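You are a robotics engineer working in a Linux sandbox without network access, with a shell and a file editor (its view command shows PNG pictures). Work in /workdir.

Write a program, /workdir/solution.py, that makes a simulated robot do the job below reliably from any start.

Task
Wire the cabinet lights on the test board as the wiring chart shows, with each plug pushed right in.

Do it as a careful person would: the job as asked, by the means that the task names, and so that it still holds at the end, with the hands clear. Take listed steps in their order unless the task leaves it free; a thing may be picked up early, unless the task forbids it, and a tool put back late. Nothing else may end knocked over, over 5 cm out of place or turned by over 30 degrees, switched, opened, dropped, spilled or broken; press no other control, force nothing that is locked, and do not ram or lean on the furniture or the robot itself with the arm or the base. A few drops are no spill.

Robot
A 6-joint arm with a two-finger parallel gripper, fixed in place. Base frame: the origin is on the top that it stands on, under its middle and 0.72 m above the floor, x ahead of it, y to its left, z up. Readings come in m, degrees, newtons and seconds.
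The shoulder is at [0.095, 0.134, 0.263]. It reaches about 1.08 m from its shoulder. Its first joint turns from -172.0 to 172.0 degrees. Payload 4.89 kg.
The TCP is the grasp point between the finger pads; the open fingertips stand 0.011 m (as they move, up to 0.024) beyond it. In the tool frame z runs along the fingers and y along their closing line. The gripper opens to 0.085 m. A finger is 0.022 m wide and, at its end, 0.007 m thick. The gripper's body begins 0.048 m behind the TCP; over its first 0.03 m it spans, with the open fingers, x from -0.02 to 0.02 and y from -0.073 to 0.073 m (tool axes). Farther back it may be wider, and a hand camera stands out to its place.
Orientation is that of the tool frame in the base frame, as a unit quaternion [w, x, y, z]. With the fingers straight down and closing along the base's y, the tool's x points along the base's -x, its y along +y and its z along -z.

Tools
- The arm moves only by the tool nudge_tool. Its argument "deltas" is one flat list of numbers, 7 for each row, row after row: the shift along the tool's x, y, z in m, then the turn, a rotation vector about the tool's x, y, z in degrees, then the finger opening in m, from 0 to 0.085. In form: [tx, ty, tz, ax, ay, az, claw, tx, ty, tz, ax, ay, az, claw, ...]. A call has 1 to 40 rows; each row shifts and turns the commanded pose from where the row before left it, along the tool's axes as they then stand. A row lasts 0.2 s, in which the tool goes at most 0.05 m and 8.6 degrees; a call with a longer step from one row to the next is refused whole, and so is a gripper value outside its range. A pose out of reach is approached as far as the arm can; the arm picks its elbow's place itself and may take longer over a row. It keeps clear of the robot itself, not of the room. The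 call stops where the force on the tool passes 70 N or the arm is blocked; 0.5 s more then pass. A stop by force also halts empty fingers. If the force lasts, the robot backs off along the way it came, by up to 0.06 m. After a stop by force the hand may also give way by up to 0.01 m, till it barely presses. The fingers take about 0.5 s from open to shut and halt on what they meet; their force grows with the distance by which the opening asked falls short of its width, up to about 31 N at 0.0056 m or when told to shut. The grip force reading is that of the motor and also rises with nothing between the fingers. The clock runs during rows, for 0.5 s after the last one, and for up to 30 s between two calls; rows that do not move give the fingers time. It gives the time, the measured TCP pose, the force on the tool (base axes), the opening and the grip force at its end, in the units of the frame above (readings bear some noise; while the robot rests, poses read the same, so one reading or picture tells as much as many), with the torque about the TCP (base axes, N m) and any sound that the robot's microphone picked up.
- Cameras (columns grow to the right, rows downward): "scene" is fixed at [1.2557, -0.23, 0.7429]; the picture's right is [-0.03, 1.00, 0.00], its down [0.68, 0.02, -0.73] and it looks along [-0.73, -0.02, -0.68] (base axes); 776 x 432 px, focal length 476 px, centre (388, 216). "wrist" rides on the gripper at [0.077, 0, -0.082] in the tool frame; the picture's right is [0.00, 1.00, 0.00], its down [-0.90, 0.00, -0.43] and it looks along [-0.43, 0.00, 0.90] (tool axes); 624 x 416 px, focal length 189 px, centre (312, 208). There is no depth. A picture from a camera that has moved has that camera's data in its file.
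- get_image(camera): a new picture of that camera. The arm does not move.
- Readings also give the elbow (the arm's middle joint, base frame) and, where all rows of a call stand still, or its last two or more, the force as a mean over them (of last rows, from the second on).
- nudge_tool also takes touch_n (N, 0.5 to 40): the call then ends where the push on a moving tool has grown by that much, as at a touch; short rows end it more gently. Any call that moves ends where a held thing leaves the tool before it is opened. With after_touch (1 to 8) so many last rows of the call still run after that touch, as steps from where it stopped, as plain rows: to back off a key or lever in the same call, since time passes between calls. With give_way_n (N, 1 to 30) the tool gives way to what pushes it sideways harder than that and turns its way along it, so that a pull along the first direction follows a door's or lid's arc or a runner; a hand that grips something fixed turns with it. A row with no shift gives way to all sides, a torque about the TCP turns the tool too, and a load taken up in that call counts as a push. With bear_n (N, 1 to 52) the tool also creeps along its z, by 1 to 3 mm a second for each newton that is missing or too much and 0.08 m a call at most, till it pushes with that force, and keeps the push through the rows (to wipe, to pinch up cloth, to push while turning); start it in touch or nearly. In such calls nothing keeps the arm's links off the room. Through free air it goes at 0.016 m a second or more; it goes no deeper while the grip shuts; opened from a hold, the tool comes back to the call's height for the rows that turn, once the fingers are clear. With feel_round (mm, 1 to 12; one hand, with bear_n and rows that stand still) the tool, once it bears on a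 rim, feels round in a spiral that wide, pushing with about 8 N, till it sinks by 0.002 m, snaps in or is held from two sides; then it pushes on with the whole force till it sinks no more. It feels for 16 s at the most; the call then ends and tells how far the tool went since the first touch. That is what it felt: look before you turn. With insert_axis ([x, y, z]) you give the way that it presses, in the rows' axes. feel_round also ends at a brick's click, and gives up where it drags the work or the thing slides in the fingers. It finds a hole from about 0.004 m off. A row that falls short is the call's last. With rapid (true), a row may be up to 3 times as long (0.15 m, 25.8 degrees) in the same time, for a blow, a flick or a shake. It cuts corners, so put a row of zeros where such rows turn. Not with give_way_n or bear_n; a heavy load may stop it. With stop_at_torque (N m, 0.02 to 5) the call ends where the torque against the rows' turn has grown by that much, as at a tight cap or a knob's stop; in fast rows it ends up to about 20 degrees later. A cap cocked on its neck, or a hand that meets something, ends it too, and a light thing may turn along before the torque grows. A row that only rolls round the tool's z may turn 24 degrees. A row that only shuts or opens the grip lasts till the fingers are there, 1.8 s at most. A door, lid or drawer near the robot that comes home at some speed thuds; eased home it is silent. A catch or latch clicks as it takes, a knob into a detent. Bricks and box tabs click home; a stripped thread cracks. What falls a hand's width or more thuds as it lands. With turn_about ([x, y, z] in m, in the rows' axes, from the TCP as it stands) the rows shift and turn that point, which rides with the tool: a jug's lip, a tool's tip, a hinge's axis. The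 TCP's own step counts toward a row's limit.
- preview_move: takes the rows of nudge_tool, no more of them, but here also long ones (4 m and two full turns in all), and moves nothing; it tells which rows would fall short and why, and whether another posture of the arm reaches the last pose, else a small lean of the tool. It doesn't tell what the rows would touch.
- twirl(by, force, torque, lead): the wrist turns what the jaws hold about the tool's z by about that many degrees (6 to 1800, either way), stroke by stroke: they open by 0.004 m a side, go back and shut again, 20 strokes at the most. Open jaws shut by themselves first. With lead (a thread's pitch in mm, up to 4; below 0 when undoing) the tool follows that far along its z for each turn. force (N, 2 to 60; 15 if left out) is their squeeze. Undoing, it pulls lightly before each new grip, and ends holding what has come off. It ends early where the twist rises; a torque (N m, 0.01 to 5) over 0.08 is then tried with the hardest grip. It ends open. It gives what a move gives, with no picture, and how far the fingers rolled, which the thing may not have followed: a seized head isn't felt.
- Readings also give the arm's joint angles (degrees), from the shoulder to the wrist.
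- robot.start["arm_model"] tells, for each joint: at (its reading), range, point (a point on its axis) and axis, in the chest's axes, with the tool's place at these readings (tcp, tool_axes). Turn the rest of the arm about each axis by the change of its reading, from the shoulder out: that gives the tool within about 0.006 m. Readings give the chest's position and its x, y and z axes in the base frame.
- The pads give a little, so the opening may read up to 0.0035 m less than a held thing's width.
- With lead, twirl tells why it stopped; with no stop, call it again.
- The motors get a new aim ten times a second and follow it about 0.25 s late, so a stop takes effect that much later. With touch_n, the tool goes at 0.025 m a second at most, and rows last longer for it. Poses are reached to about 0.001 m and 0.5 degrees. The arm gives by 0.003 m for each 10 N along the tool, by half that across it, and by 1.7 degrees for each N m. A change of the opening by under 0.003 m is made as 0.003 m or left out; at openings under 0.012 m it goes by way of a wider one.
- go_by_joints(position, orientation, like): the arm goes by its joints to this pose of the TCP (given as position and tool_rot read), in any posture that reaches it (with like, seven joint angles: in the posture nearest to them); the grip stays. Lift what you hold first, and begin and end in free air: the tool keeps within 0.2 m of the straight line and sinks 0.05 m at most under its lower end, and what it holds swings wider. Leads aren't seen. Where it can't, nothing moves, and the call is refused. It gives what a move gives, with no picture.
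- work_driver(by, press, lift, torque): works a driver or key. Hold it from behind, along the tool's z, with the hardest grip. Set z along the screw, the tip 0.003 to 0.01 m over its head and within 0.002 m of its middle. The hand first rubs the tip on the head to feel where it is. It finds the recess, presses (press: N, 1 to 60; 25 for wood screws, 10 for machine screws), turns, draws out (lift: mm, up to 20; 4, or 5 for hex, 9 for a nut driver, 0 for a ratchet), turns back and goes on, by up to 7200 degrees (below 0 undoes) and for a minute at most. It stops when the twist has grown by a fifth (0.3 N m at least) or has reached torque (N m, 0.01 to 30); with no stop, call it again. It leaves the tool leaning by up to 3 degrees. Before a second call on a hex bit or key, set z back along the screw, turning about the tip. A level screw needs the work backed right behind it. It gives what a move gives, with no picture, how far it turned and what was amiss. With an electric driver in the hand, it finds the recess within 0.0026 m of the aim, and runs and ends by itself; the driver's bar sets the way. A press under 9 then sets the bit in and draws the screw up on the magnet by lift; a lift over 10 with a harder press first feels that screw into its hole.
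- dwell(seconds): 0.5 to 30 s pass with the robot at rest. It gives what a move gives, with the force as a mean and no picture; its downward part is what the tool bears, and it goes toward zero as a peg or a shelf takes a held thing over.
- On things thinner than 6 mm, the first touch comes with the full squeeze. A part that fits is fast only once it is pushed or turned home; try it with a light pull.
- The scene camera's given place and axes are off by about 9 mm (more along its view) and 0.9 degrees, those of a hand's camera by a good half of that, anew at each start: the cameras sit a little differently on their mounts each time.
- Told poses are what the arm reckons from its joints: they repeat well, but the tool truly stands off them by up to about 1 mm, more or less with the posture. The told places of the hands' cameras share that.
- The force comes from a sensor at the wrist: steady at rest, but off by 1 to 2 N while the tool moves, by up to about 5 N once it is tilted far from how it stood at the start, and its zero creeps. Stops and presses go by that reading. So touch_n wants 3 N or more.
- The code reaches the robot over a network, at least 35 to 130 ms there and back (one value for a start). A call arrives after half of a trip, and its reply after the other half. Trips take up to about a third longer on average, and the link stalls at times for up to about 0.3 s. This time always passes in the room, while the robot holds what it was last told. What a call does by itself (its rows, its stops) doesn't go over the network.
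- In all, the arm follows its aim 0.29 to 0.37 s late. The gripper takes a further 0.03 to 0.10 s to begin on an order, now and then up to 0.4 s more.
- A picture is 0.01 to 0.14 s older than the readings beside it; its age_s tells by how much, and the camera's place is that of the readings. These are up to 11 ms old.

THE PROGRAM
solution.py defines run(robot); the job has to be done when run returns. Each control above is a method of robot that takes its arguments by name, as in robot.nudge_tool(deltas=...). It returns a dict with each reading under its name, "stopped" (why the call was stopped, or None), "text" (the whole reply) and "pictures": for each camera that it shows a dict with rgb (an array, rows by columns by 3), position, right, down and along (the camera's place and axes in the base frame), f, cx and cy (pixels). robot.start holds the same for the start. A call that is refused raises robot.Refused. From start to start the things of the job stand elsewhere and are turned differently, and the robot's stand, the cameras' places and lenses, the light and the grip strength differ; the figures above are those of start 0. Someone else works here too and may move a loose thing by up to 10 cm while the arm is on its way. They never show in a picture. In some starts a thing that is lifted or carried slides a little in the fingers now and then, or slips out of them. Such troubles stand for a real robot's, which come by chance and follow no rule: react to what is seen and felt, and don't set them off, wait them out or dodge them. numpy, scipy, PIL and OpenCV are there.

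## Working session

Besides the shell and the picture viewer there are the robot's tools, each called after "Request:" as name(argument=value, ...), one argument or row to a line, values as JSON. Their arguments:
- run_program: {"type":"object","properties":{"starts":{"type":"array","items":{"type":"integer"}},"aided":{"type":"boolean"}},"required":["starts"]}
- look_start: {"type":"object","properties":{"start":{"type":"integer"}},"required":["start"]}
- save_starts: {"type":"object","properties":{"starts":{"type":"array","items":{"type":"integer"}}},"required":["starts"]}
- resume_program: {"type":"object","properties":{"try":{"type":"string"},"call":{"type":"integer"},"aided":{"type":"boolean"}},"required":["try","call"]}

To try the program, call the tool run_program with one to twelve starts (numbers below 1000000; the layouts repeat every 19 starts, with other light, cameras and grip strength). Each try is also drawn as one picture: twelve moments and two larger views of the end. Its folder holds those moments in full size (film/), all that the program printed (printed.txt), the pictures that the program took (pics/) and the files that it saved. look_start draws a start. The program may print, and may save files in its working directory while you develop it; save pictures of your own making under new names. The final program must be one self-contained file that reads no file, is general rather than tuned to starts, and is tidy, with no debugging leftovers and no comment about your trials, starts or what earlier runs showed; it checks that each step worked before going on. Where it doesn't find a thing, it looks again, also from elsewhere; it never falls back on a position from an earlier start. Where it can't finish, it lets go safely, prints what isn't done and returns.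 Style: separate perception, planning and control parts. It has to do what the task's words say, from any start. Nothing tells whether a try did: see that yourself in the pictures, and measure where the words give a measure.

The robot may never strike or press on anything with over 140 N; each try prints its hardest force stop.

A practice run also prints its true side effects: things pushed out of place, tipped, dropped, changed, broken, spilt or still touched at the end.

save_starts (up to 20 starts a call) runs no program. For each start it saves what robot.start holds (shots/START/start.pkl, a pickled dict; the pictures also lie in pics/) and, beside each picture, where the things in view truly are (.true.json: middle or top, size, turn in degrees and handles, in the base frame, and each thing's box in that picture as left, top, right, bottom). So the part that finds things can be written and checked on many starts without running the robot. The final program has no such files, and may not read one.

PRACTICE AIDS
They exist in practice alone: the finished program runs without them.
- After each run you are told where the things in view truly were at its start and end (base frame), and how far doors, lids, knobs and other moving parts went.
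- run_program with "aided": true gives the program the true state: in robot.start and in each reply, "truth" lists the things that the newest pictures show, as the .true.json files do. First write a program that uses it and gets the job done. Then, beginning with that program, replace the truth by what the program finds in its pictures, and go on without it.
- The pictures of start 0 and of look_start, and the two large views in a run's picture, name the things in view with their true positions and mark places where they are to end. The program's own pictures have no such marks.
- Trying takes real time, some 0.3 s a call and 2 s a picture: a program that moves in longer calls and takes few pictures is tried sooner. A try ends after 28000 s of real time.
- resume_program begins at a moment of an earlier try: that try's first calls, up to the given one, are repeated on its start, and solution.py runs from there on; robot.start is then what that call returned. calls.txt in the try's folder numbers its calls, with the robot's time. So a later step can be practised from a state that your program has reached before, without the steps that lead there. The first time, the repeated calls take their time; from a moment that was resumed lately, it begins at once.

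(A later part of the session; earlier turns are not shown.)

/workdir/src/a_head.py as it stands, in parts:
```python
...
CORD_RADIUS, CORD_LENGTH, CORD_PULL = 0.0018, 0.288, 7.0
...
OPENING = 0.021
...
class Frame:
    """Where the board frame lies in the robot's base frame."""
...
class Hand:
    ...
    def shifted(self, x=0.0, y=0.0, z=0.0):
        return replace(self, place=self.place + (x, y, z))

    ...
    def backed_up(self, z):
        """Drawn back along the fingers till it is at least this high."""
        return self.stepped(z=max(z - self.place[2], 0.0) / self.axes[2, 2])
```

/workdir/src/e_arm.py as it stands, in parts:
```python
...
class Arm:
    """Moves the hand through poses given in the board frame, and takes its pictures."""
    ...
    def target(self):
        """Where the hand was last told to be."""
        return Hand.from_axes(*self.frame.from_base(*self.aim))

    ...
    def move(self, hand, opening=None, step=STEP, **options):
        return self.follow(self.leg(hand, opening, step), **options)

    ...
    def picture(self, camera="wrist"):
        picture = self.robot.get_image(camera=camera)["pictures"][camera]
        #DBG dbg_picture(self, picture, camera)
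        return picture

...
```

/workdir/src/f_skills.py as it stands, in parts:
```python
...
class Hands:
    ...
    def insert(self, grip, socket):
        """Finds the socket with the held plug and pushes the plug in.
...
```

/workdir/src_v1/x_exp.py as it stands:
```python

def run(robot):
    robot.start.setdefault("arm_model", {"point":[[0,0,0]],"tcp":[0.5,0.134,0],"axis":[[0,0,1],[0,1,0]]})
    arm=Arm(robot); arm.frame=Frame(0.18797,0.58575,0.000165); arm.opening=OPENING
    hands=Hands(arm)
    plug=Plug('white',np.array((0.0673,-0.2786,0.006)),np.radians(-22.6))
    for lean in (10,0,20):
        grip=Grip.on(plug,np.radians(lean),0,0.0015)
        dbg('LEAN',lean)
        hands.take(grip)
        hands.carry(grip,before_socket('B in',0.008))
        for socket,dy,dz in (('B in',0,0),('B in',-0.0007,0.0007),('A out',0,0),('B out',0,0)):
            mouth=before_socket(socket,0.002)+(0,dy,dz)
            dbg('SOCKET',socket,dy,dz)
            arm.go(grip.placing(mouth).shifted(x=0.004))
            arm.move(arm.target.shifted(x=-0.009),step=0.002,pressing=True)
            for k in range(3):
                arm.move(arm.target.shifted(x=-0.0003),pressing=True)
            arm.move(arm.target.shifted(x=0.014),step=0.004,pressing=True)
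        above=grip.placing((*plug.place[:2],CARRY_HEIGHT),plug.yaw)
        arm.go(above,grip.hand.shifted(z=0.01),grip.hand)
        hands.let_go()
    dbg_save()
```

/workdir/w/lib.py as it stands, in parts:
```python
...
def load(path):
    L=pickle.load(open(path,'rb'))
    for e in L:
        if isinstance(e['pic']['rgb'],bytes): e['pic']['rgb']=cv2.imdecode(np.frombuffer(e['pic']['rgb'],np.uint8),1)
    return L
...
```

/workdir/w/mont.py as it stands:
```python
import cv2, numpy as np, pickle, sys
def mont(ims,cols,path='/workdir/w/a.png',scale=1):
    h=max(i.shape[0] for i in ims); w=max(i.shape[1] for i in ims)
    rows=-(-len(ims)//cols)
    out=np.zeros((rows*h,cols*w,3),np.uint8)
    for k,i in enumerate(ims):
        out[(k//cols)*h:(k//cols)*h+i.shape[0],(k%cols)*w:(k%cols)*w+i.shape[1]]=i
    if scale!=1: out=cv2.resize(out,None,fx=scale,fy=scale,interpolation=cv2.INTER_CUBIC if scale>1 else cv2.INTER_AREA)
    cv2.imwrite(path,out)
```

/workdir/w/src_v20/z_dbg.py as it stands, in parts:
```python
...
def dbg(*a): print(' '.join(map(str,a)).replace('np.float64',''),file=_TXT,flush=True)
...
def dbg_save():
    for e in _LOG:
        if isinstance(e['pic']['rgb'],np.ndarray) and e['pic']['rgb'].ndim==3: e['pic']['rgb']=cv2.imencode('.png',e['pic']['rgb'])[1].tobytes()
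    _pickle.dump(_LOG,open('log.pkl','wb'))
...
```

```bash
cd /workdir; ls runs | tail -12; grep -n "FAULT\|MOVE\|tug\|force\|pop" runs/023_start84/dbg.txt | cut -c1-200 | tail -70
```

```text
020_start87
021_start76
021_start78
021_start85
021_start91
021_start94
022_start110
022_start83
022_start84
022_start95
022_start97
023_start84
840:  mv t1128.5 [43.0, -19.2, 58.0] ylr -0.2 20.0 0.3 off [0.8, -0.4, 10.0] F [1.9, 0.6, 2.2] w 0.0121 stopped in row 12: the force on the tool changed by as much as was asked; the commanded pose now
843:  mv t1136.8 [200.5, -25.4, 28.7] ylr 0.1 19.9 0.0 off [-0.3, 0.4, 1.7] F [0.8, -0.0, 1.2] w 0.0121 stopped in row 5: the force on the tool changed by as much as was asked; the commanded pose now 
849:MOVE -6.0 black [ 0.194 -0.037  0.006] 60 DIMMER power
860:  mv t1167.1 [43.0, -18.2, 58.6] ylr -0.0 20.1 0.0 off [0.5, 0.6, 10.5] F [1.6, 0.2, 1.9] w 0.0121 stopped in row 11: the force on the tool changed by as much as was asked; the commanded pose now 
863:  mv t1175.0 [201.2, -37.1, 28.9] ylr 0.0 20.1 -0.2 off [-0.1, 0.1, 1.9] F [0.4, 0.6, 1.2] w 0.0121 stopped in row 5: the force on the tool changed by as much as was asked; the commanded pose now 
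869:MOVE -6.0 black [ 0.188 -0.042  0.006] 52 DIMMER power
880:  mv t1203.8 [42.4, -19.2, 58.6] ylr -0.2 19.9 -0.0 off [0.5, -0.4, 10.1] F [2.1, 0.9, 1.6] w 0.0121 stopped in row 10: the force on the tool changed by as much as was asked; the commanded pose no
883:  mv t1211.4 [200.6, -41.6, 28.2] ylr 0.2 20.3 0.2 off [-0.2, 0.3, 1.2] F [0.0, 0.3, 1.8] w 0.0121 stopped in row 5: the force on the tool changed by as much as was asked; the commanded pose now l
889:MOVE -6.0 black [ 0.185 -0.048  0.006] 45 DIMMER power
900:  mv t1240.9 [43.1, -18.7, 58.2] ylr 0.1 19.9 -0.2 off [0.7, 0.1, 10.1] F [2.0, 0.7, 2.2] w 0.0121 stopped in row 9: the force on the tool changed by as much as was asked; the commanded pose now l
909:MOVE -6.0 black [ 0.175 -0.054  0.006] 38 DIMMER power
920:  mv t1277.0 [42.9, -18.5, 58.7] ylr 0.2 19.9 0.2 off [0.8, 0.3, 10.2] F [2.8, 0.7, 2.8] w 0.0121 stopped in row 8: the force on the tool changed by as much as was asked; the commanded pose now li
923:  mv t1283.8 [181.1, -54.5, 28.3] ylr -0.0 20.3 -0.1 off [-0.0, 0.0, 1.3] F [1.7, 0.7, 1.2] w 0.0121 stopped in row 5: the force on the tool changed by as much as was asked; the commanded pose now
929:MOVE -6.0 black [ 0.167 -0.057  0.006] 30 DIMMER power
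940:  mv t1312.9 [43.0, -18.5, 57.7] ylr -0.0 20.1 0.0 off [0.8, 0.3, 9.9] F [2.7, -0.0, 2.0] w 0.0121 stopped in row 7: the force on the tool changed by as much as was asked; the commanded pose now l
949:MOVE -6.0 black [ 0.165 -0.06   0.006] 30 DIMMER power
960:  mv t1347.8 [42.4, -18.7, 57.6] ylr -0.2 20.1 0.1 off [-0.0, 0.1, 10.3] F [2.8, 0.6, 2.7] w 0.0121 stopped in row 7: the force on the tool changed by as much as was asked; the commanded pose now 
969:MOVE -6.0 black [ 0.155 -0.064  0.006] 22 DIMMER power
980:  mv t1382.0 [43.6, -19.4, 57.7] ylr 0.2 20.1 0.2 off [1.1, -0.6, 9.8] F [2.6, 0.2, 2.7] w 0.0121 stopped in row 6: the force on the tool changed by as much as was asked; the commanded pose now li
989:MOVE -6.0 black [ 0.157 -0.067  0.006] 22 DIMMER power
1000:  mv t1415.7 [43.3, -18.5, 58.0] ylr 0.2 20.0 -0.2 off [1.1, 0.3, 9.9] F [1.8, 1.1, 2.5] w 0.0121 stopped in row 6: the force on the tool changed by as much as was asked; the commanded pose now l
1009:MOVE -6.0 black [ 0.157 -0.069  0.006] 22 DIMMER power
1016:tug Hand(place=array([ 0.18402798, -0.0482818 ,  0.024     ]), yaw=np.float32(1.1124959), lean=(0.0), roll=(0.0)) [0.01769698 0.03587223]
1019:  mv t1441.8 [184.1, -48.1, 24.6] ylr 63.8 -0.1 0.1 off [0.1, 0.2, 2.6] F [1.7, 0.7, 0.8] w 0.016 stopped in row 5: the force on the tool changed by as much as was asked; the commanded pose now l
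1028:MOVE -6.0 black [ 0.19  -0.021  0.006] 67 DIMMER power
1039:  mv t1477.8 [42.3, -19.1, 57.7] ylr 0.1 20.0 0.1 off [0.3, -0.3, 9.9] F [2.5, 0.7, 2.9] w 0.0121 stopped in row 12: the force on the tool changed by as much as was asked; the commanded pose now 
1048:MOVE -6.0 black [ 0.188 -0.027  0.006] 60 DIMMER power
1059:  mv t1515.7 [42.5, -18.6, 57.6] ylr 0.2 19.9 0.0 off [0.6, 0.2, 9.9] F [2.9, 1.1, 2.6] w 0.0121 stopped in row 10: the force on the tool changed by as much as was asked; the commanded pose now l
1068:MOVE -6.0 black [ 0.19  -0.033  0.006] 60 DIMMER power
1079:  mv t1552.2 [42.8, -18.6, 57.9] ylr -0.1 19.9 0.2 off [0.4, 0.2, 9.7] F [2.3, 0.5, 2.5] w 0.0121 stopped in row 10: the force on the tool changed by as much as was asked; the commanded pose now 
1082:  mv t1559.8 [201.3, -32.9, 28.0] ylr 0.0 20.1 -0.2 off [0.0, 0.0, 1.0] F [1.6, 1.0, 0.7] w 0.0121 stopped in row 5: the force on the tool changed by as much as was asked; the commanded pose now 
1088:MOVE -6.0 black [ 0.188 -0.038  0.006] 52 DIMMER power
1099:  mv t1589.5 [43.0, -19.4, 57.9] ylr 0.0 20.1 0.2 off [0.5, -0.6, 10.0] F [2.4, 1.0, 1.8] w 0.0121 stopped in row 10: the force on the tool changed by as much as was asked; the commanded pose now
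1108:MOVE -6.0 black [ 0.19  -0.043  0.006] 60 DIMMER power
1115:tug Hand(place=array([ 0.20436114, -0.01175218,  0.024     ]), yaw=np.float32(1.5772095), lean=(0.0), roll=(0.0)) [-0.00025652  0.03999918]
1118:  mv t1617.0 [204.1, -11.9, 24.7] ylr 90.4 -0.2 -0.0 off [-0.2, -0.1, 2.7] F [1.4, 0.2, 1.1] w 0.016 stopped in row 5: the force on the tool changed by as much as was asked; the commanded pose no
1127:MOVE -6.0 black [0.192 0.014 0.006] 83 DIMMER power
1138:  mv t1654.7 [43.0, -18.4, 57.7] ylr 0.5 20.2 -0.1 off [0.6, 0.4, 9.8] F [1.9, 0.7, 2.1] w 0.0121 stopped in row 14: the force on the tool changed by as much as was asked; the commanded pose now 
1147:MOVE -6.0 black [0.202 0.003 0.006] 75 DIMMER power
1158:  mv t1694.4 [42.6, -19.0, 57.9] ylr 0.0 19.8 0.2 off [0.3, -0.2, 10.1] F [2.1, 0.9, 0.8] w 0.0121 stopped in row 12: the force on the tool changed by as much as was asked; the commanded pose now
1167:MOVE -6.0 black [ 0.19  -0.004  0.006] 60 DIMMER power
1178:  mv t1731.9 [43.8, -18.5, 57.4] ylr 0.2 20.0 -0.1 off [1.0, 0.3, 10.0] F [1.9, 1.1, 2.5] w 0.0121 stopped in row 9: the force on the tool changed by as much as was asked; the commanded pose now 
1187:MOVE -6.0 black [ 0.19  -0.012  0.006] 60 DIMMER power
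1194:tug Hand(place=array([0.20436428, 0.0194975 , 0.024     ]), yaw=np.float32(1.5901382), lean=(0.0), roll=(0.0)) [-0.00077363  0.03999252]
1197:  mv t1758.8 [205.1, 19.6, 24.6] ylr 91.1 -0.2 -0.0 off [0.8, 0.1, 2.6] F [0.9, 0.8, 0.9] w 0.016 stopped in row 5: the force on the tool changed by as much as was asked; the commanded pose now l
1206:MOVE -6.0 black [0.196 0.048 0.006] 97 DIMMER power
1217:  mv t1800.4 [42.6, -18.3, 57.5] ylr 0.1 19.8 0.1 off [0.6, 0.5, 9.8] F [2.4, 0.9, 1.7] w 0.0121 stopped in row 15: the force on the tool changed by as much as was asked; the commanded pose now l
1226:MOVE -6.0 black [0.192 0.036 0.006] 60 DIMMER power
1237:  mv t1840.0 [42.6, -18.7, 57.2] ylr 0.2 19.9 0.0 off [0.6, 0.1, 9.2] F [2.7, -0.2, 1.6] w 0.0121 stopped in row 11: the force on the tool changed by as much as was asked; the commanded pose now 
1246:MOVE -6.0 black [0.188 0.024 0.006] 52 DIMMER power
1257:  mv t1877.4 [42.8, -18.6, 58.1] ylr -0.2 20.5 0.3 off [0.8, 0.2, 9.9] F [2.8, 0.9, 2.3] w 0.0121 stopped in row 10: the force on the tool changed by as much as was asked; the commanded pose now 
1266:MOVE -6.0 black [0.188 0.02  0.006] 52 DIMMER power
1273:tug Hand(place=array([0.20374915, 0.04972312, 0.024     ]), yaw=np.float32(1.6829457), lean=(0.0), roll=(0.0)) [-0.00447658  0.03974871]
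1276:  mv t1904.6 [204.0, 49.8, 28.0] ylr 96.3 -0.1 -0.1 off [0.2, 0.1, 6.0] F [1.1, 0.1, 1.5] w 0.016 stopped in row 5: the force on the tool changed by as much as was asked; the commanded pose now l
1285:MOVE -6.0 black [0.208 0.053 0.006] 83 DIMMER power
1296:  mv t1943.1 [43.3, -18.3, 57.8] ylr -0.1 20.2 -0.1 off [0.5, 0.5, 10.1] F [2.2, 0.6, 1.7] w 0.0121 stopped in row 13: the force on the tool changed by as much as was asked; the commanded pose no
1299:  mv t1951.9 [201.5, 53.5, 29.1] ylr 0.2 20.0 0.2 off [-0.1, -0.0, 2.1] F [1.4, 0.5, 1.0] w 0.0121 stopped in row 5: the force on the tool changed by as much as was asked; the commanded pose now 
1305:MOVE -6.0 black [0.188 0.027 0.006] 45 DIMMER power
1316:  mv t1981.3 [42.9, -19.6, 57.3] ylr 0.1 20.0 0.1 off [0.3, -0.8, 9.4] F [2.0, 0.2, 2.8] w 0.0121 stopped in row 9: the force on the tool changed by as much as was asked; the commanded pose now l
1325:MOVE -6.0 black [0.187 0.021 0.006] 45 DIMMER power
1336:  mv t2017.7 [42.7, -18.6, 58.3] ylr 0.1 19.9 0.0 off [0.7, 0.2, 10.1] F [2.5, -0.0, 1.2] w 0.0121 stopped in row 9: the force on the tool changed by as much as was asked; the commanded pose now 
1345:MOVE -6.0 black [0.183 0.013 0.006] 38 DIMMER power
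1356:  mv t2055.0 [42.8, -19.0, 57.3] ylr 0.1 19.9 0.1 off [0.8, -0.2, 9.7] F [3.1, 0.3, 2.1] w 0.0121 stopped in row 8: the force on the tool changed by as much as was asked; the commanded pose now l
1359:  mv t2061.8 [190.9, 13.2, 28.4] ylr 0.1 20.4 0.3 off [0.1, 0.2, 1.4] F [2.5, 0.1, 1.5] w 0.0121 stopped in row 5: the force on the tool changed by as much as was asked; the commanded pose now li
1365:MOVE -6.0 black [0.173 0.007 0.006] 30 DIMMER power
1376:  mv t2091.2 [42.6, -18.8, 53.5] ylr -0.0 19.9 0.0 off [0.7, 0.0, 5.4] F [1.8, 0.6, 0.6] w 0.0121 stopped in row 7: the force on the tool changed by as much as was asked; the commanded pose now l
1385:MOVE -6.0 black [0.167 0.005 0.006] 15 DIMMER power
1434:MOVE 6.0 black [ 0.025 -0.033  0.006] 15 POWER SUPPLY out
1441:tug Hand(place=array([ 0.06515941, -0.01236203,  0.024     ]), yaw=np.float32(0.9610384), lean=(0.0), roll=(0.0)) [0.02290676 0.03279147]
1444:  mv t2179.4 [65.2, -12.8, 24.7] ylr 55.0 0.1 0.1 off [0.1, -0.4, 2.7] F [2.3, 0.5, 1.3] w 0.016 stopped in row 5: the force on the tool changed by as much as was asked; the commanded pose now li
```

```bash
cd /workdir; n=$(grep -n "pop" runs/023_start84/dbg.txt | head -1 | cut -d: -f1); sed -n "$((n-62)),$((n+12))p" runs/023_start84/dbg.txt | cut -c1-170; ls runs/023_start84/film
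```

```text
  mv t797.9 [171.9, 80.6, 182.4] ylr -0.0 0.0 -0.2 off [-0.1, 0.6, -0.6] F [1.4, 0.1, 0.0] w 0.0212  
  pic 104 wrist
bench 13 blu DIMMER sensor-MOTION SENSOR out 6/74 | whi C in-B out 4/76 | whi D out-E in 5/75 | whi DIMMER sink-A in 9/71 | whi A out-B in 4/76 | whi D in-DIMMER stove 9/
  mv t801.7 [142.3, 254.7, 189.4] ylr -0.0 0.2 -0.1 off [-0.6, 0.2, -0.2] F [1.3, -0.2, 0.1] w 0.0212  
  pic 105 wrist
bench 13 blu DIMMER sensor-MOTION SENSOR out 5/75 | whi C in-B out 4/76 | whi D out-E in 5/75 | whi DIMMER sink-A in 9/71 | whi A out-B in 4/76 | whi D in-DIMMER stove 8/
  mv t804.6 [172.0, 179.7, 183.2] ylr -0.0 0.1 0.0 off [-0.0, -0.3, 0.2] F [0.8, 0.3, -0.5] w 0.0212  
  pic 106 wrist
bench 13 blu DIMMER sensor-MOTION SENSOR out 6/74 | whi C in-B out 4/76 | whi D out-E in 6/74 | whi DIMMER sink-A in 9/71 | whi A out-B in 4/76 | whi D in-DIMMER stove 11
  mv t809.7 [172.2, -99.7, 182.7] ylr -0.0 0.1 -0.1 off [0.2, 0.3, -0.3] F [0.7, 0.4, 0.4] w 0.0212  
  pic 107 wrist
bench 13 blu DIMMER sensor-MOTION SENSOR out 6/74 | whi C in-B out 4/76 | whi D out-E in 6/74 | whi DIMMER sink-A in 10/70 | whi A out-B in 5/75 | whi D in-DIMMER stove 7
  mv t813.6 [172.7, -350.3, 182.5] ylr -0.0 0.1 -0.1 off [0.7, -0.3, -0.5] F [0.8, -0.1, 0.1] w 0.0212  
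  pic 108 wrist
bench 13 blu DIMMER sensor-MOTION SENSOR out 6/74 | whi C in-B out 4/76 | whi D out-E in 6/74 | whi DIMMER sink-A in 8/72 | whi A out-B in 6/74 | whi D in-DIMMER stove 7/
tug Hand(place=array([ 0.10459106, -0.14421652,  0.024     ]), yaw=np.float32(0.6831813), lean=(0.0), roll=(0.0)) [-0.03877842 -0.03156318]
  mv t817.6 [105.1, -143.3, 74.1] ylr 39.1 0.1 0.0 off [0.5, 0.9, 0.1] F [1.6, -1.1, 0.2] w 0.016  
  mv t820.1 [104.8, -143.7, 36.3] ylr 39.1 0.1 0.0 off [0.2, 0.5, 0.3] F [1.1, 0.2, 0.3] w 0.016  
  mv t822.0 [104.6, -143.7, 24.6] ylr 39.1 0.1 0.0 off [0.0, 0.5, 2.6] F [0.6, -0.3, 0.8] w 0.016 stopped in row 5: the force on the tool changed by as much as was asked;
  mv t822.9 [104.7, -143.8, 25.4] ylr 39.1 0.1 0.0 off [0.1, -0.1, -0.2] F [1.2, -0.2, -0.2] w 0.016  
  mv t824.1 [104.6, -143.8, 25.4] ylr 39.1 -0.4 0.1 off [-0.0, -0.1, -0.1] F [0.8, 0.1, -0.3] w 0.0016  
  mv t827.2 [67.0, -175.6, 27.6] ylr 39.1 -0.4 0.1 off [1.1, -0.3, 0.1] F [1.3, 0.3, -0.2] w 0.0016  
  mv t828.4 [66.9, -175.7, 27.5] ylr 39.1 -0.4 0.1 off [0.6, -0.3, -0.1] F [1.0, -0.0, -0.5] w 0.0209  
  mv t829.3 [66.1, -175.6, 66.7] ylr 39.1 -0.3 0.1 off [-0.2, -0.1, -0.9] F [1.3, 1.2, -2.4] w 0.0209  
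  mv t831.8 [172.1, -300.4, 183.4] ylr 0.3 -0.1 -0.0 off [0.1, -0.4, 0.4] F [1.0, 0.8, -0.5] w 0.0209  
  pic 109 wrist
bench 13 blu DIMMER sensor-MOTION SENSOR out 6/74 | whi C in-B out 5/75 | whi D out-E in 6/74 | whi DIMMER sink-A in 8/72 | whi A out-B in 5/75 | whi D in-DIMMER stove 7/
  mv t836.2 [172.3, -29.4, 183.3] ylr 0.3 -0.1 -0.0 off [0.3, 0.6, 0.3] F [1.1, -0.3, -0.1] w 0.0209  
  pic 110 wrist
bench 13 blu DIMMER sensor-MOTION SENSOR out 9/71 | whi C in-B out 5/75 | whi D out-E in 6/74 | whi DIMMER sink-A in 13/67 | whi A out-B in 5/75 | whi D in-DIMMER stove 8
  mv t840.0 [171.9, 240.8, 182.6] ylr -0.2 0.0 0.0 off [-0.1, 0.8, -0.4] F [0.1, -0.3, 0.0] w 0.0209  
  pic 111 wrist
bench 13 blu DIMMER sensor-MOTION SENSOR out 6/74 | whi C in-B out 5/75 | whi D out-E in 5/75 | whi DIMMER sink-A in 13/67 | whi A out-B in 5/75 | whi D in-DIMMER stove 9
  mv t842.7 [143.2, 254.2, 190.3] ylr -0.2 -0.1 0.0 off [0.3, -0.3, 0.7] F [1.0, -0.0, -0.2] w 0.0209  
  pic 112 wrist
bench 13 blu DIMMER sensor-MOTION SENSOR out 6/74 | whi C in-B out 5/75 | whi D out-E in 5/75 | whi DIMMER sink-A in 13/67 | whi A out-B in 5/75 | whi D in-DIMMER stove 6
  mv t845.9 [172.1, 79.9, 183.0] ylr -0.2 -0.1 0.0 off [0.1, -0.1, 0.0] F [0.5, -0.1, 0.0] w 0.0209  
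  pic 113 wrist
bench 13 blu DIMMER sensor-MOTION SENSOR out 5/75 | whi C in-B out 5/75 | whi D out-E in 5/75 | whi DIMMER sink-A in 8/72 | whi A out-B in 5/75 | whi D in-DIMMER stove 10
  mv t849.7 [172.0, -170.2, 182.9] ylr -0.2 -0.1 0.0 off [0.0, -0.2, -0.1] F [1.4, 0.6, 0.0] w 0.0209  
  pic 114 wrist
bench 13 blu DIMMER sensor-MOTION SENSOR out 5/75 | whi C in-B out 3/77 | whi D out-E in 5/75 | whi DIMMER sink-A in 16/64 | whi A out-B in 4/76 | whi D in-DIMMER stove 1
  mv t853.9 [172.5, -400.3, 182.3] ylr 0.3 0.2 0.2 off [0.5, -0.3, -0.7] F [1.6, 0.7, 0.3] w 0.0209  
  pic 115 wrist
bench 13 blu DIMMER sensor-MOTION SENSOR out 5/75 | whi C in-B out 6/74 | whi D out-E in 5/75 | whi DIMMER sink-A in 13/67 | whi A out-B in 7/73 | whi D in-DIMMER stove 1
tug Hand(place=array([ 0.10826966, -0.15732792,  0.024     ]), yaw=np.float32(0.6609852), lean=(0.0), roll=(0.0)) [-0.03946939 -0.03069474]
  mv t858.0 [108.4, -156.8, 74.6] ylr 37.9 0.3 -0.0 off [0.1, 0.5, 0.6] F [0.9, 0.4, 0.1] w 0.0157  
  mv t860.5 [107.9, -157.3, 36.4] ylr 37.8 0.3 -0.0 off [-0.4, 0.0, 0.4] F [0.7, 0.1, 0.4] w 0.0157  
  mv t862.4 [107.9, -157.3, 24.6] ylr 37.8 0.3 -0.0 off [-0.4, 0.0, 2.6] F [1.6, -0.1, 0.9] w 0.0157 stopped in row 5: the force on the tool changed by as much as was ask
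  mv t863.3 [107.9, -157.3, 25.5] ylr 37.8 0.3 -0.0 off [0.0, 0.0, -0.1] F [1.4, -0.4, 0.1] w 0.0157  
  mv t864.5 [107.8, -157.3, 25.5] ylr 37.8 -0.3 0.1 off [-0.1, 0.0, -0.1] F [1.1, 0.9, 0.4] w 0.002  
  mv t867.6 [69.3, -188.1, 27.5] ylr 37.8 -0.3 0.1 off [0.8, -0.1, -0.1] F [1.5, 1.0, -0.4] w 0.002  
  mv t868.7 [69.3, -188.1, 27.5] ylr 37.8 -0.3 0.1 off [0.5, -0.0, -0.0] F [1.4, 0.6, -0.5] w 0.0209  
  mv t869.7 [68.9, -187.7, 66.9] ylr 37.8 -0.3 0.0 off [0.1, 0.3, -0.6] F [1.1, 2.4, -2.1] w 0.0212  
  mv t872.0 [66.2, -185.1, 106.6] ylr 35.1 -0.6 -0.9 off [-105.8, 164.9, -76.4] F [-1.3, 12.5, -23.6] w 0.0265 stopped in row 4: the force on the tool passed its limit at
  mv t874.5 [65.8, -186.1, 103.2] ylr 0.9 0.3 -0.3 off [-106.2, 163.9, -79.8] F [-1.1, 5.8, -10.1] w 0.022 stopped in row 7: the force on the tool changed by as much as w
  pic 116 wrist
bench 14 bla POWER SUPPLY out-(17,-4) 29/51 | blu DIMMER sensor-MOTION SENSOR out 6/74 | whi C in-B out 4/76 | whi D out-E in 5/75 | whi DIMMER sink-A in 26/54 | whi A ou
  mv t878.3 [99.2, -147.8, 134.0] ylr 1.5 2.4 -2.1 off [-72.8, -47.8, -49.0] F [-7.2, 2.4, -11.8] w 0.0216 stopped in row 5: the force on the tool passed its limit at 89 
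  mv t879.9 [98.8, -146.0, 131.3] ylr 0.3 0.9 -0.5 off [-73.2, -46.0, -51.7] F [-4.3, 0.5, -5.7] w 0.0216 stopped in row 3: the force on the tool changed by as much as wa
  pic 117 wrist
bench 13 blu DIMMER sensor-MOTION SENSOR out 5/75 | whi C in-B out 5/75 | whi D out-E in 5/75 | whi DIMMER sink-A in 15/65 | whi A out-B in 2/78 | whi D in-DIMMER stove 8
  mv t884.7 [173.9, 179.8, 187.9] ylr -0.4 -0.5 0.1 off [1.9, -0.2, 4.9] F [1.6, 0.2, 0.0] w 0.0216  {'heard': 'pop'}
  mv t889.3 [172.4, 180.0, 183.0] ylr 0.2 -0.0 0.5 off [0.4, 0.0, 0.0] F [1.4, -0.0, -0.3] w 0.0216  
  pic 118 wrist
bench 13 blu DIMMER sensor-MOTION SENSOR out 7/73 | whi C in-B out 5/75 | whi D out-E in 6/74 | whi DIMMER sink-A in 15/65 | whi A out-B in 2/78 | whi D in-DIMMER stove 8
  mv t892.8 [172.5, 240.3, 183.3] ylr 0.2 0.0 -0.1 off [0.5, 0.3, 0.3] F [0.9, 0.4, 0.1] w 0.0216  
  pic 119 wrist
bench 13 blu DIMMER sensor-MOTION SENSOR out 6/74 | whi C in-B out 5/75 | whi D out-E in 4/76 | whi DIMMER sink-A in 15/65 | whi A out-B in 2/78 | whi D in-DIMMER stove 9
  mv t896.7 [172.2, -30.1, 183.0] ylr 0.2 -0.1 -0.1 off [0.2, -0.1, 0.0] F [1.1, 0.7, 0.1] w 0.0216  
  pic 120 wrist
bench 14 bla POWER SUPPLY out-(96,-106) 80/0 | blu DIMMER sensor-MOTION SENSOR out 9/71 | whi C in-B out 5/75 | whi D out-E in 4/76 | whi DIMMER sink-A in 9/71 | whi A ou
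  mv t900.6 [172.0, -299.6, 182.4] ylr 0.2 -0.1 -0.1 off [0.0, 0.4, -0.6] F [0.9, 0.9, 0.1] w 0.0216  
  pic 121 wrist
bench 14 bla POWER SUPPLY out-(94,-108) 80/0 | blu DIMMER sensor-MOTION SENSOR out 9/71 | whi C in-B out 5/75 | whi D out-E in 4/76 | whi DIMMER sink-A in 8/72 | whi A ou
00_0s.png
01_44s.png
02_98s.png
03_206s.png
04_328s.png
05_506s.png
06_698s.png
07_862s.png
08_1071s.png
09_1462s.png
10_1800s.png
11_2196s.png
```

```bash
cd /workdir; cat w/v6.py; python3 w/v6.py runs/023_start84 114 115 116 117
```

```text
from lib import *
L=load(sys.argv[1]+'/log.pkl'); ims=[]
for k in map(int,sys.argv[2:]):
    im=bgr(L[k]['pic']['rgb'])[60:330,130:-130].copy(); cv2.putText(im,str(k),(5,20),0,0.6,(0,0,255),2); ims.append(im)
mont(ims,3,scale=1.15)
```

View /workdir/w/a.png

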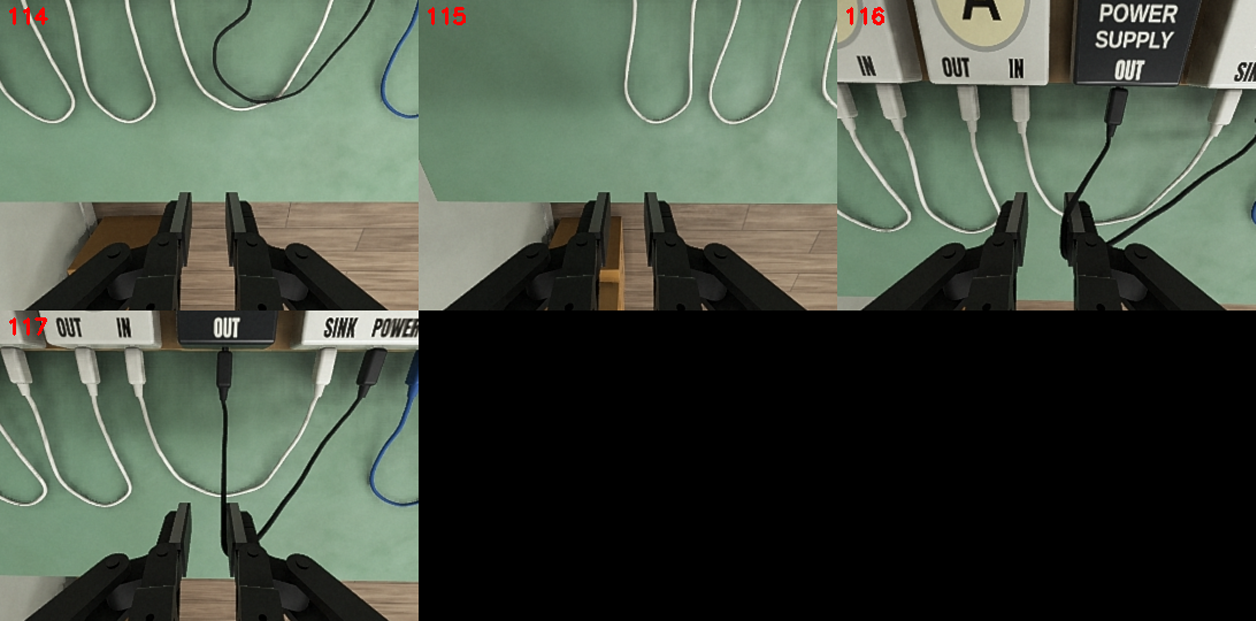

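```bash
cd /workdir; grep -n " 86[0-9]\.\| 87[0-9]\." runs/023_start84/calls.txt | cut -c1-120 | head -20; head -3 runs/023_start84/calls.txt | cut -c1-200; cat src/x_exp.py | head -30; python3 - <<'E'
import sys; sys.path.insert(0,'w')
from lib import *
L=load('runs/023_start84/log.pkl'); print(L[115]['frame'],list(L[115]['mount']))
E
```

```text
556:556 860.5 s nudge_tool
557:557 862.4 s nudge_tool
558:558 863.3 s nudge_tool
559:559 864.5 s nudge_tool
560:560 867.6 s nudge_tool
561:561 868.7 s nudge_tool
562:562 869.7 s nudge_tool
563:563 872.0 s nudge_tool
564:564 874.5 s nudge_tool
565:565 874.6 s get_image
566:566 878.3 s nudge_tool
567:567 879.9 s nudge_tool
1 0.9 s nudge_tool
2 1.0 s get_image
3 2.0 s nudge_tool

def run(robot):
    robot.start.setdefault("arm_model", {"point":[[0.06,0,0]],"tcp":[0.5,0.134,0],"axis":[[0,0,1],[0,1,0]]})
    arm=Arm(robot); arm.frame=Frame(0.18812+0.002,0.58512,-0.00058); arm.opening=OPENING
    arm.mount=np.array([-0.00038194,-0.00520686,0.001334,-0.00501674,0.01025944,-0.00141411])
    hands=Hands(arm)
    def look(sockets,geoms=(0,20)):
        for s in sockets:
            for lean in geoms:
                h=Hand((0.002,SOCKET_Y[s],0.152 if lean==0 else 0.175),0,np.radians(lean)).stepped(x=-0.077,z=0.082)
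                arm.go(h); arm.picture(); dbg_tag('seat',s,lean)
    arm.go(Hand((0.08,-0.3,0.1)))
    look(['B out','B in','POWER SUPPLY out','DIMMER sink','DIMMER power','DIMMER sensor','MOTION SENSOR out','E in'])
    for s,out in (('MOTION SENSOR out',0.0015),('DIMMER sensor',0.003),('DIMMER power',0.0015),('POWER SUPPLY out',0.003),('A out',0.001)):
        dbg('PULL',s)
        grip=Grip.on(Plug.seated(s),np.radians(20),0,0)
        hands.take(grip)
        x0=arm.pose.place[0]
        if s=='A out':
            for k in range(5): arm.move(arm.target.shifted(x=-0.0034),step=0.002,pressing=True)
            arm.follow(arm.leg(arm.pose,step=0.004),arm.leg(arm.pose),pressing=True)
            x0=arm.pose.place[0]
        for k in range(14):
            arm.move(arm.target.shifted(x=0.0012),pressing=True)
            if arm.pose.place[0]-x0>out: break
        arm.follow(arm.leg(arm.pose,step=0.004),arm.leg(arm.pose),pressing=True)
        dbg('OUT',s,arm.pose.place[0]-x0)
        hands.let_go()
        look([s])
    dbg_save()
(np.float64(0.2404716287602339), np.float64(0.5852481727976764), np.float64(0.0006936084774184734)) [np.float64(0.0012436373951404296), np.float64(0.001456387247698431), np.float64(-0.006731227281880471), np.float64(-0.008375453015640775), np.float64(-0.005741593592292657), np.float64(-0.001625862560952756)]
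```

```bash
cd /workdir; cat > src/x_exp.py <<'E'

def run(robot):
    robot.start.setdefault("arm_model", {'point': [[0.06, 0.0, 0.0], [0.0945, 0.1336, 0.0], [0.0945, 0.1336, 0.0], [0.0419, 0.0119, 0.4245], [0.3879, -0.0776, 0.2636], [0.4197, 0.0454, 0.2636], [0.5165, 0.0204, 0.1636]], 'axis': [[0.0, 0.0, 1.0], [0.2503, 0.9682, 0.0], [0.0, 0.0, 0.0], [0.2503, 0.9682, 0.0], [-0.2503, -0.9682, 0.0], [-0.9682, 0.2503, 0.0001], [-0.0002, -0.0001, -1.0]], 'tcp': [0.5165, 0.0203, 0.0216]})
    arm=Arm(robot); arm.frame=Frame(0.2404716,0.585248,0.0006936); arm.opening=OPENING
    arm.mount=np.array([0.0012436,0.0014564,-0.0067312,-0.0083755,-0.0057416,-0.0016259])
    arm.picture()
    for k in range(5):
        idle=arm.force
        if arm.move(arm.target.backed_up(0.2),touch_n=CORD_PULL): break
        pull=arm.force-idle; dbg('pull',pull); arm.picture()
        way=0.04*pull/np.linalg.norm(pull)
        goal=arm.target.shifted(*way); goal=goal.backed_up(0.07)
        arm.move(goal,step=0.01); arm.picture()
    arm.picture()
    dbg_save()
E
./build.sh dbg src/a_head.py src/b_board.py src/c_leads.py src/d_plan.py src/e_arm.py src/f_skills.py src/g_job.py src/x_exp.py
```

```text
(no output)
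```

Request:
resume_program(
  try="runs/023_start84",
  call=562,
)

```text
start 84: the program ran to its end; ended at 879 s after 7 calls; force stops 0; side effects: none; picture: runs/024_start84/film.png
truly, at the start (base frame, m): white lead middle [0.459, 0.245, 0.002]; white plug middle [0.392, 0.177, 0.006], turned 117.0 degrees; white plug middle [0.365, 0.23, 0.006], turned 117.0 degrees; white lead middle [0.415, 0.35, 0.002]; white plug middle [0.349, 0.282, 0.006], turned 118.0 degrees; white plug middle [0.321, 0.335, 0.006], turned 118.0 degrees; white lead middle [0.445, 0.415, 0.004]; white plug middle [0.352, 0.432, 0.006], turned 59.0 degrees; white plug middle [0.38, 0.486, 0.006], turned 61.0 degrees; black lead middle [0.421, 0.559, 0.002]; black plug middle [0.327, 0.542, 0.006], turned 82.0 degrees; black plug middle [0.336, 0.602, 0.006], turned 82.0 degrees; blue lead middle [0.424, 0.655, 0.002]; blue plug middle [0.327, 0.656, 0.006], turned 72.0 degrees; blue plug middle [0.346, 0.713, 0.006], turned 72.0 degrees; white lead middle [0.498, 0.694, 0.003]
truly, at the end (base frame, m): white lead middle [0.342, 0.218, 0.014]; white plug middle [0.253, 0.189, 0.027], turned 90.0 degrees; white plug middle [0.253, 0.246, 0.026], turned 90.0 degrees; white lead middle [0.342, 0.313, 0.014]; white plug middle [0.253, 0.284, 0.026], turned 90.0 degrees; white plug middle [0.253, 0.341, 0.026], turned 90.0 degrees; white lead middle [0.338, 0.453, 0.013]; white plug middle [0.253, 0.379, 0.027], turned 90.0 degrees; white plug middle [0.253, 0.528, 0.026], turned 89.0 degrees; black lead middle [0.323, 0.476, 0.038]; black plug middle [0.254, 0.45, 0.026], turned 91.0 degrees; black plug middle [0.253, 0.566, 0.026], turned 89.0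 degrees; blue lead middle [0.341, 0.657, 0.012]; blue plug middle [0.251, 0.604, 0.026], turned 91.0 degrees; blue plug middle [0.251, 0.715, 0.026], turned 90.0 degrees; white lead middle [0.338, 0.719, 0.015]
```

```bash
cd /workdir; cut -c1-190 runs/024_start84/dbg.txt; n=$(grep -c "pic " runs/024_start84/dbg.txt); python3 w/v6.py runs/024_start84 $(seq 0 $((n-1)))
```

```text
  pic 0 wrist
  mv t871.5 [69.0, -187.3, 82.0] ylr 37.7 -0.4 -0.0 off [0.5, 1.0, -118.0] F [1.0, 3.1, -2.7] w 0.0212 stopped in row 1: the force on the tool changed by as much as was asked; the commanded 
pull [-0.09951446  0.70006919 -0.6       ]
  pic 1 wrist
  mv t873.1 [65.1, -158.4, 69.9] ylr 37.8 -0.3 0.0 off [0.5, -1.2, -0.1] F [1.4, -0.7, 0.8] w 0.0209  
  pic 2 wrist
  mv t879.1 [64.4, -158.9, 200.0] ylr 37.8 -0.3 0.1 off [0.2, -0.8, 0.0] F [1.6, 0.7, -0.1] w 0.0209  
  pic 3 wrist
```

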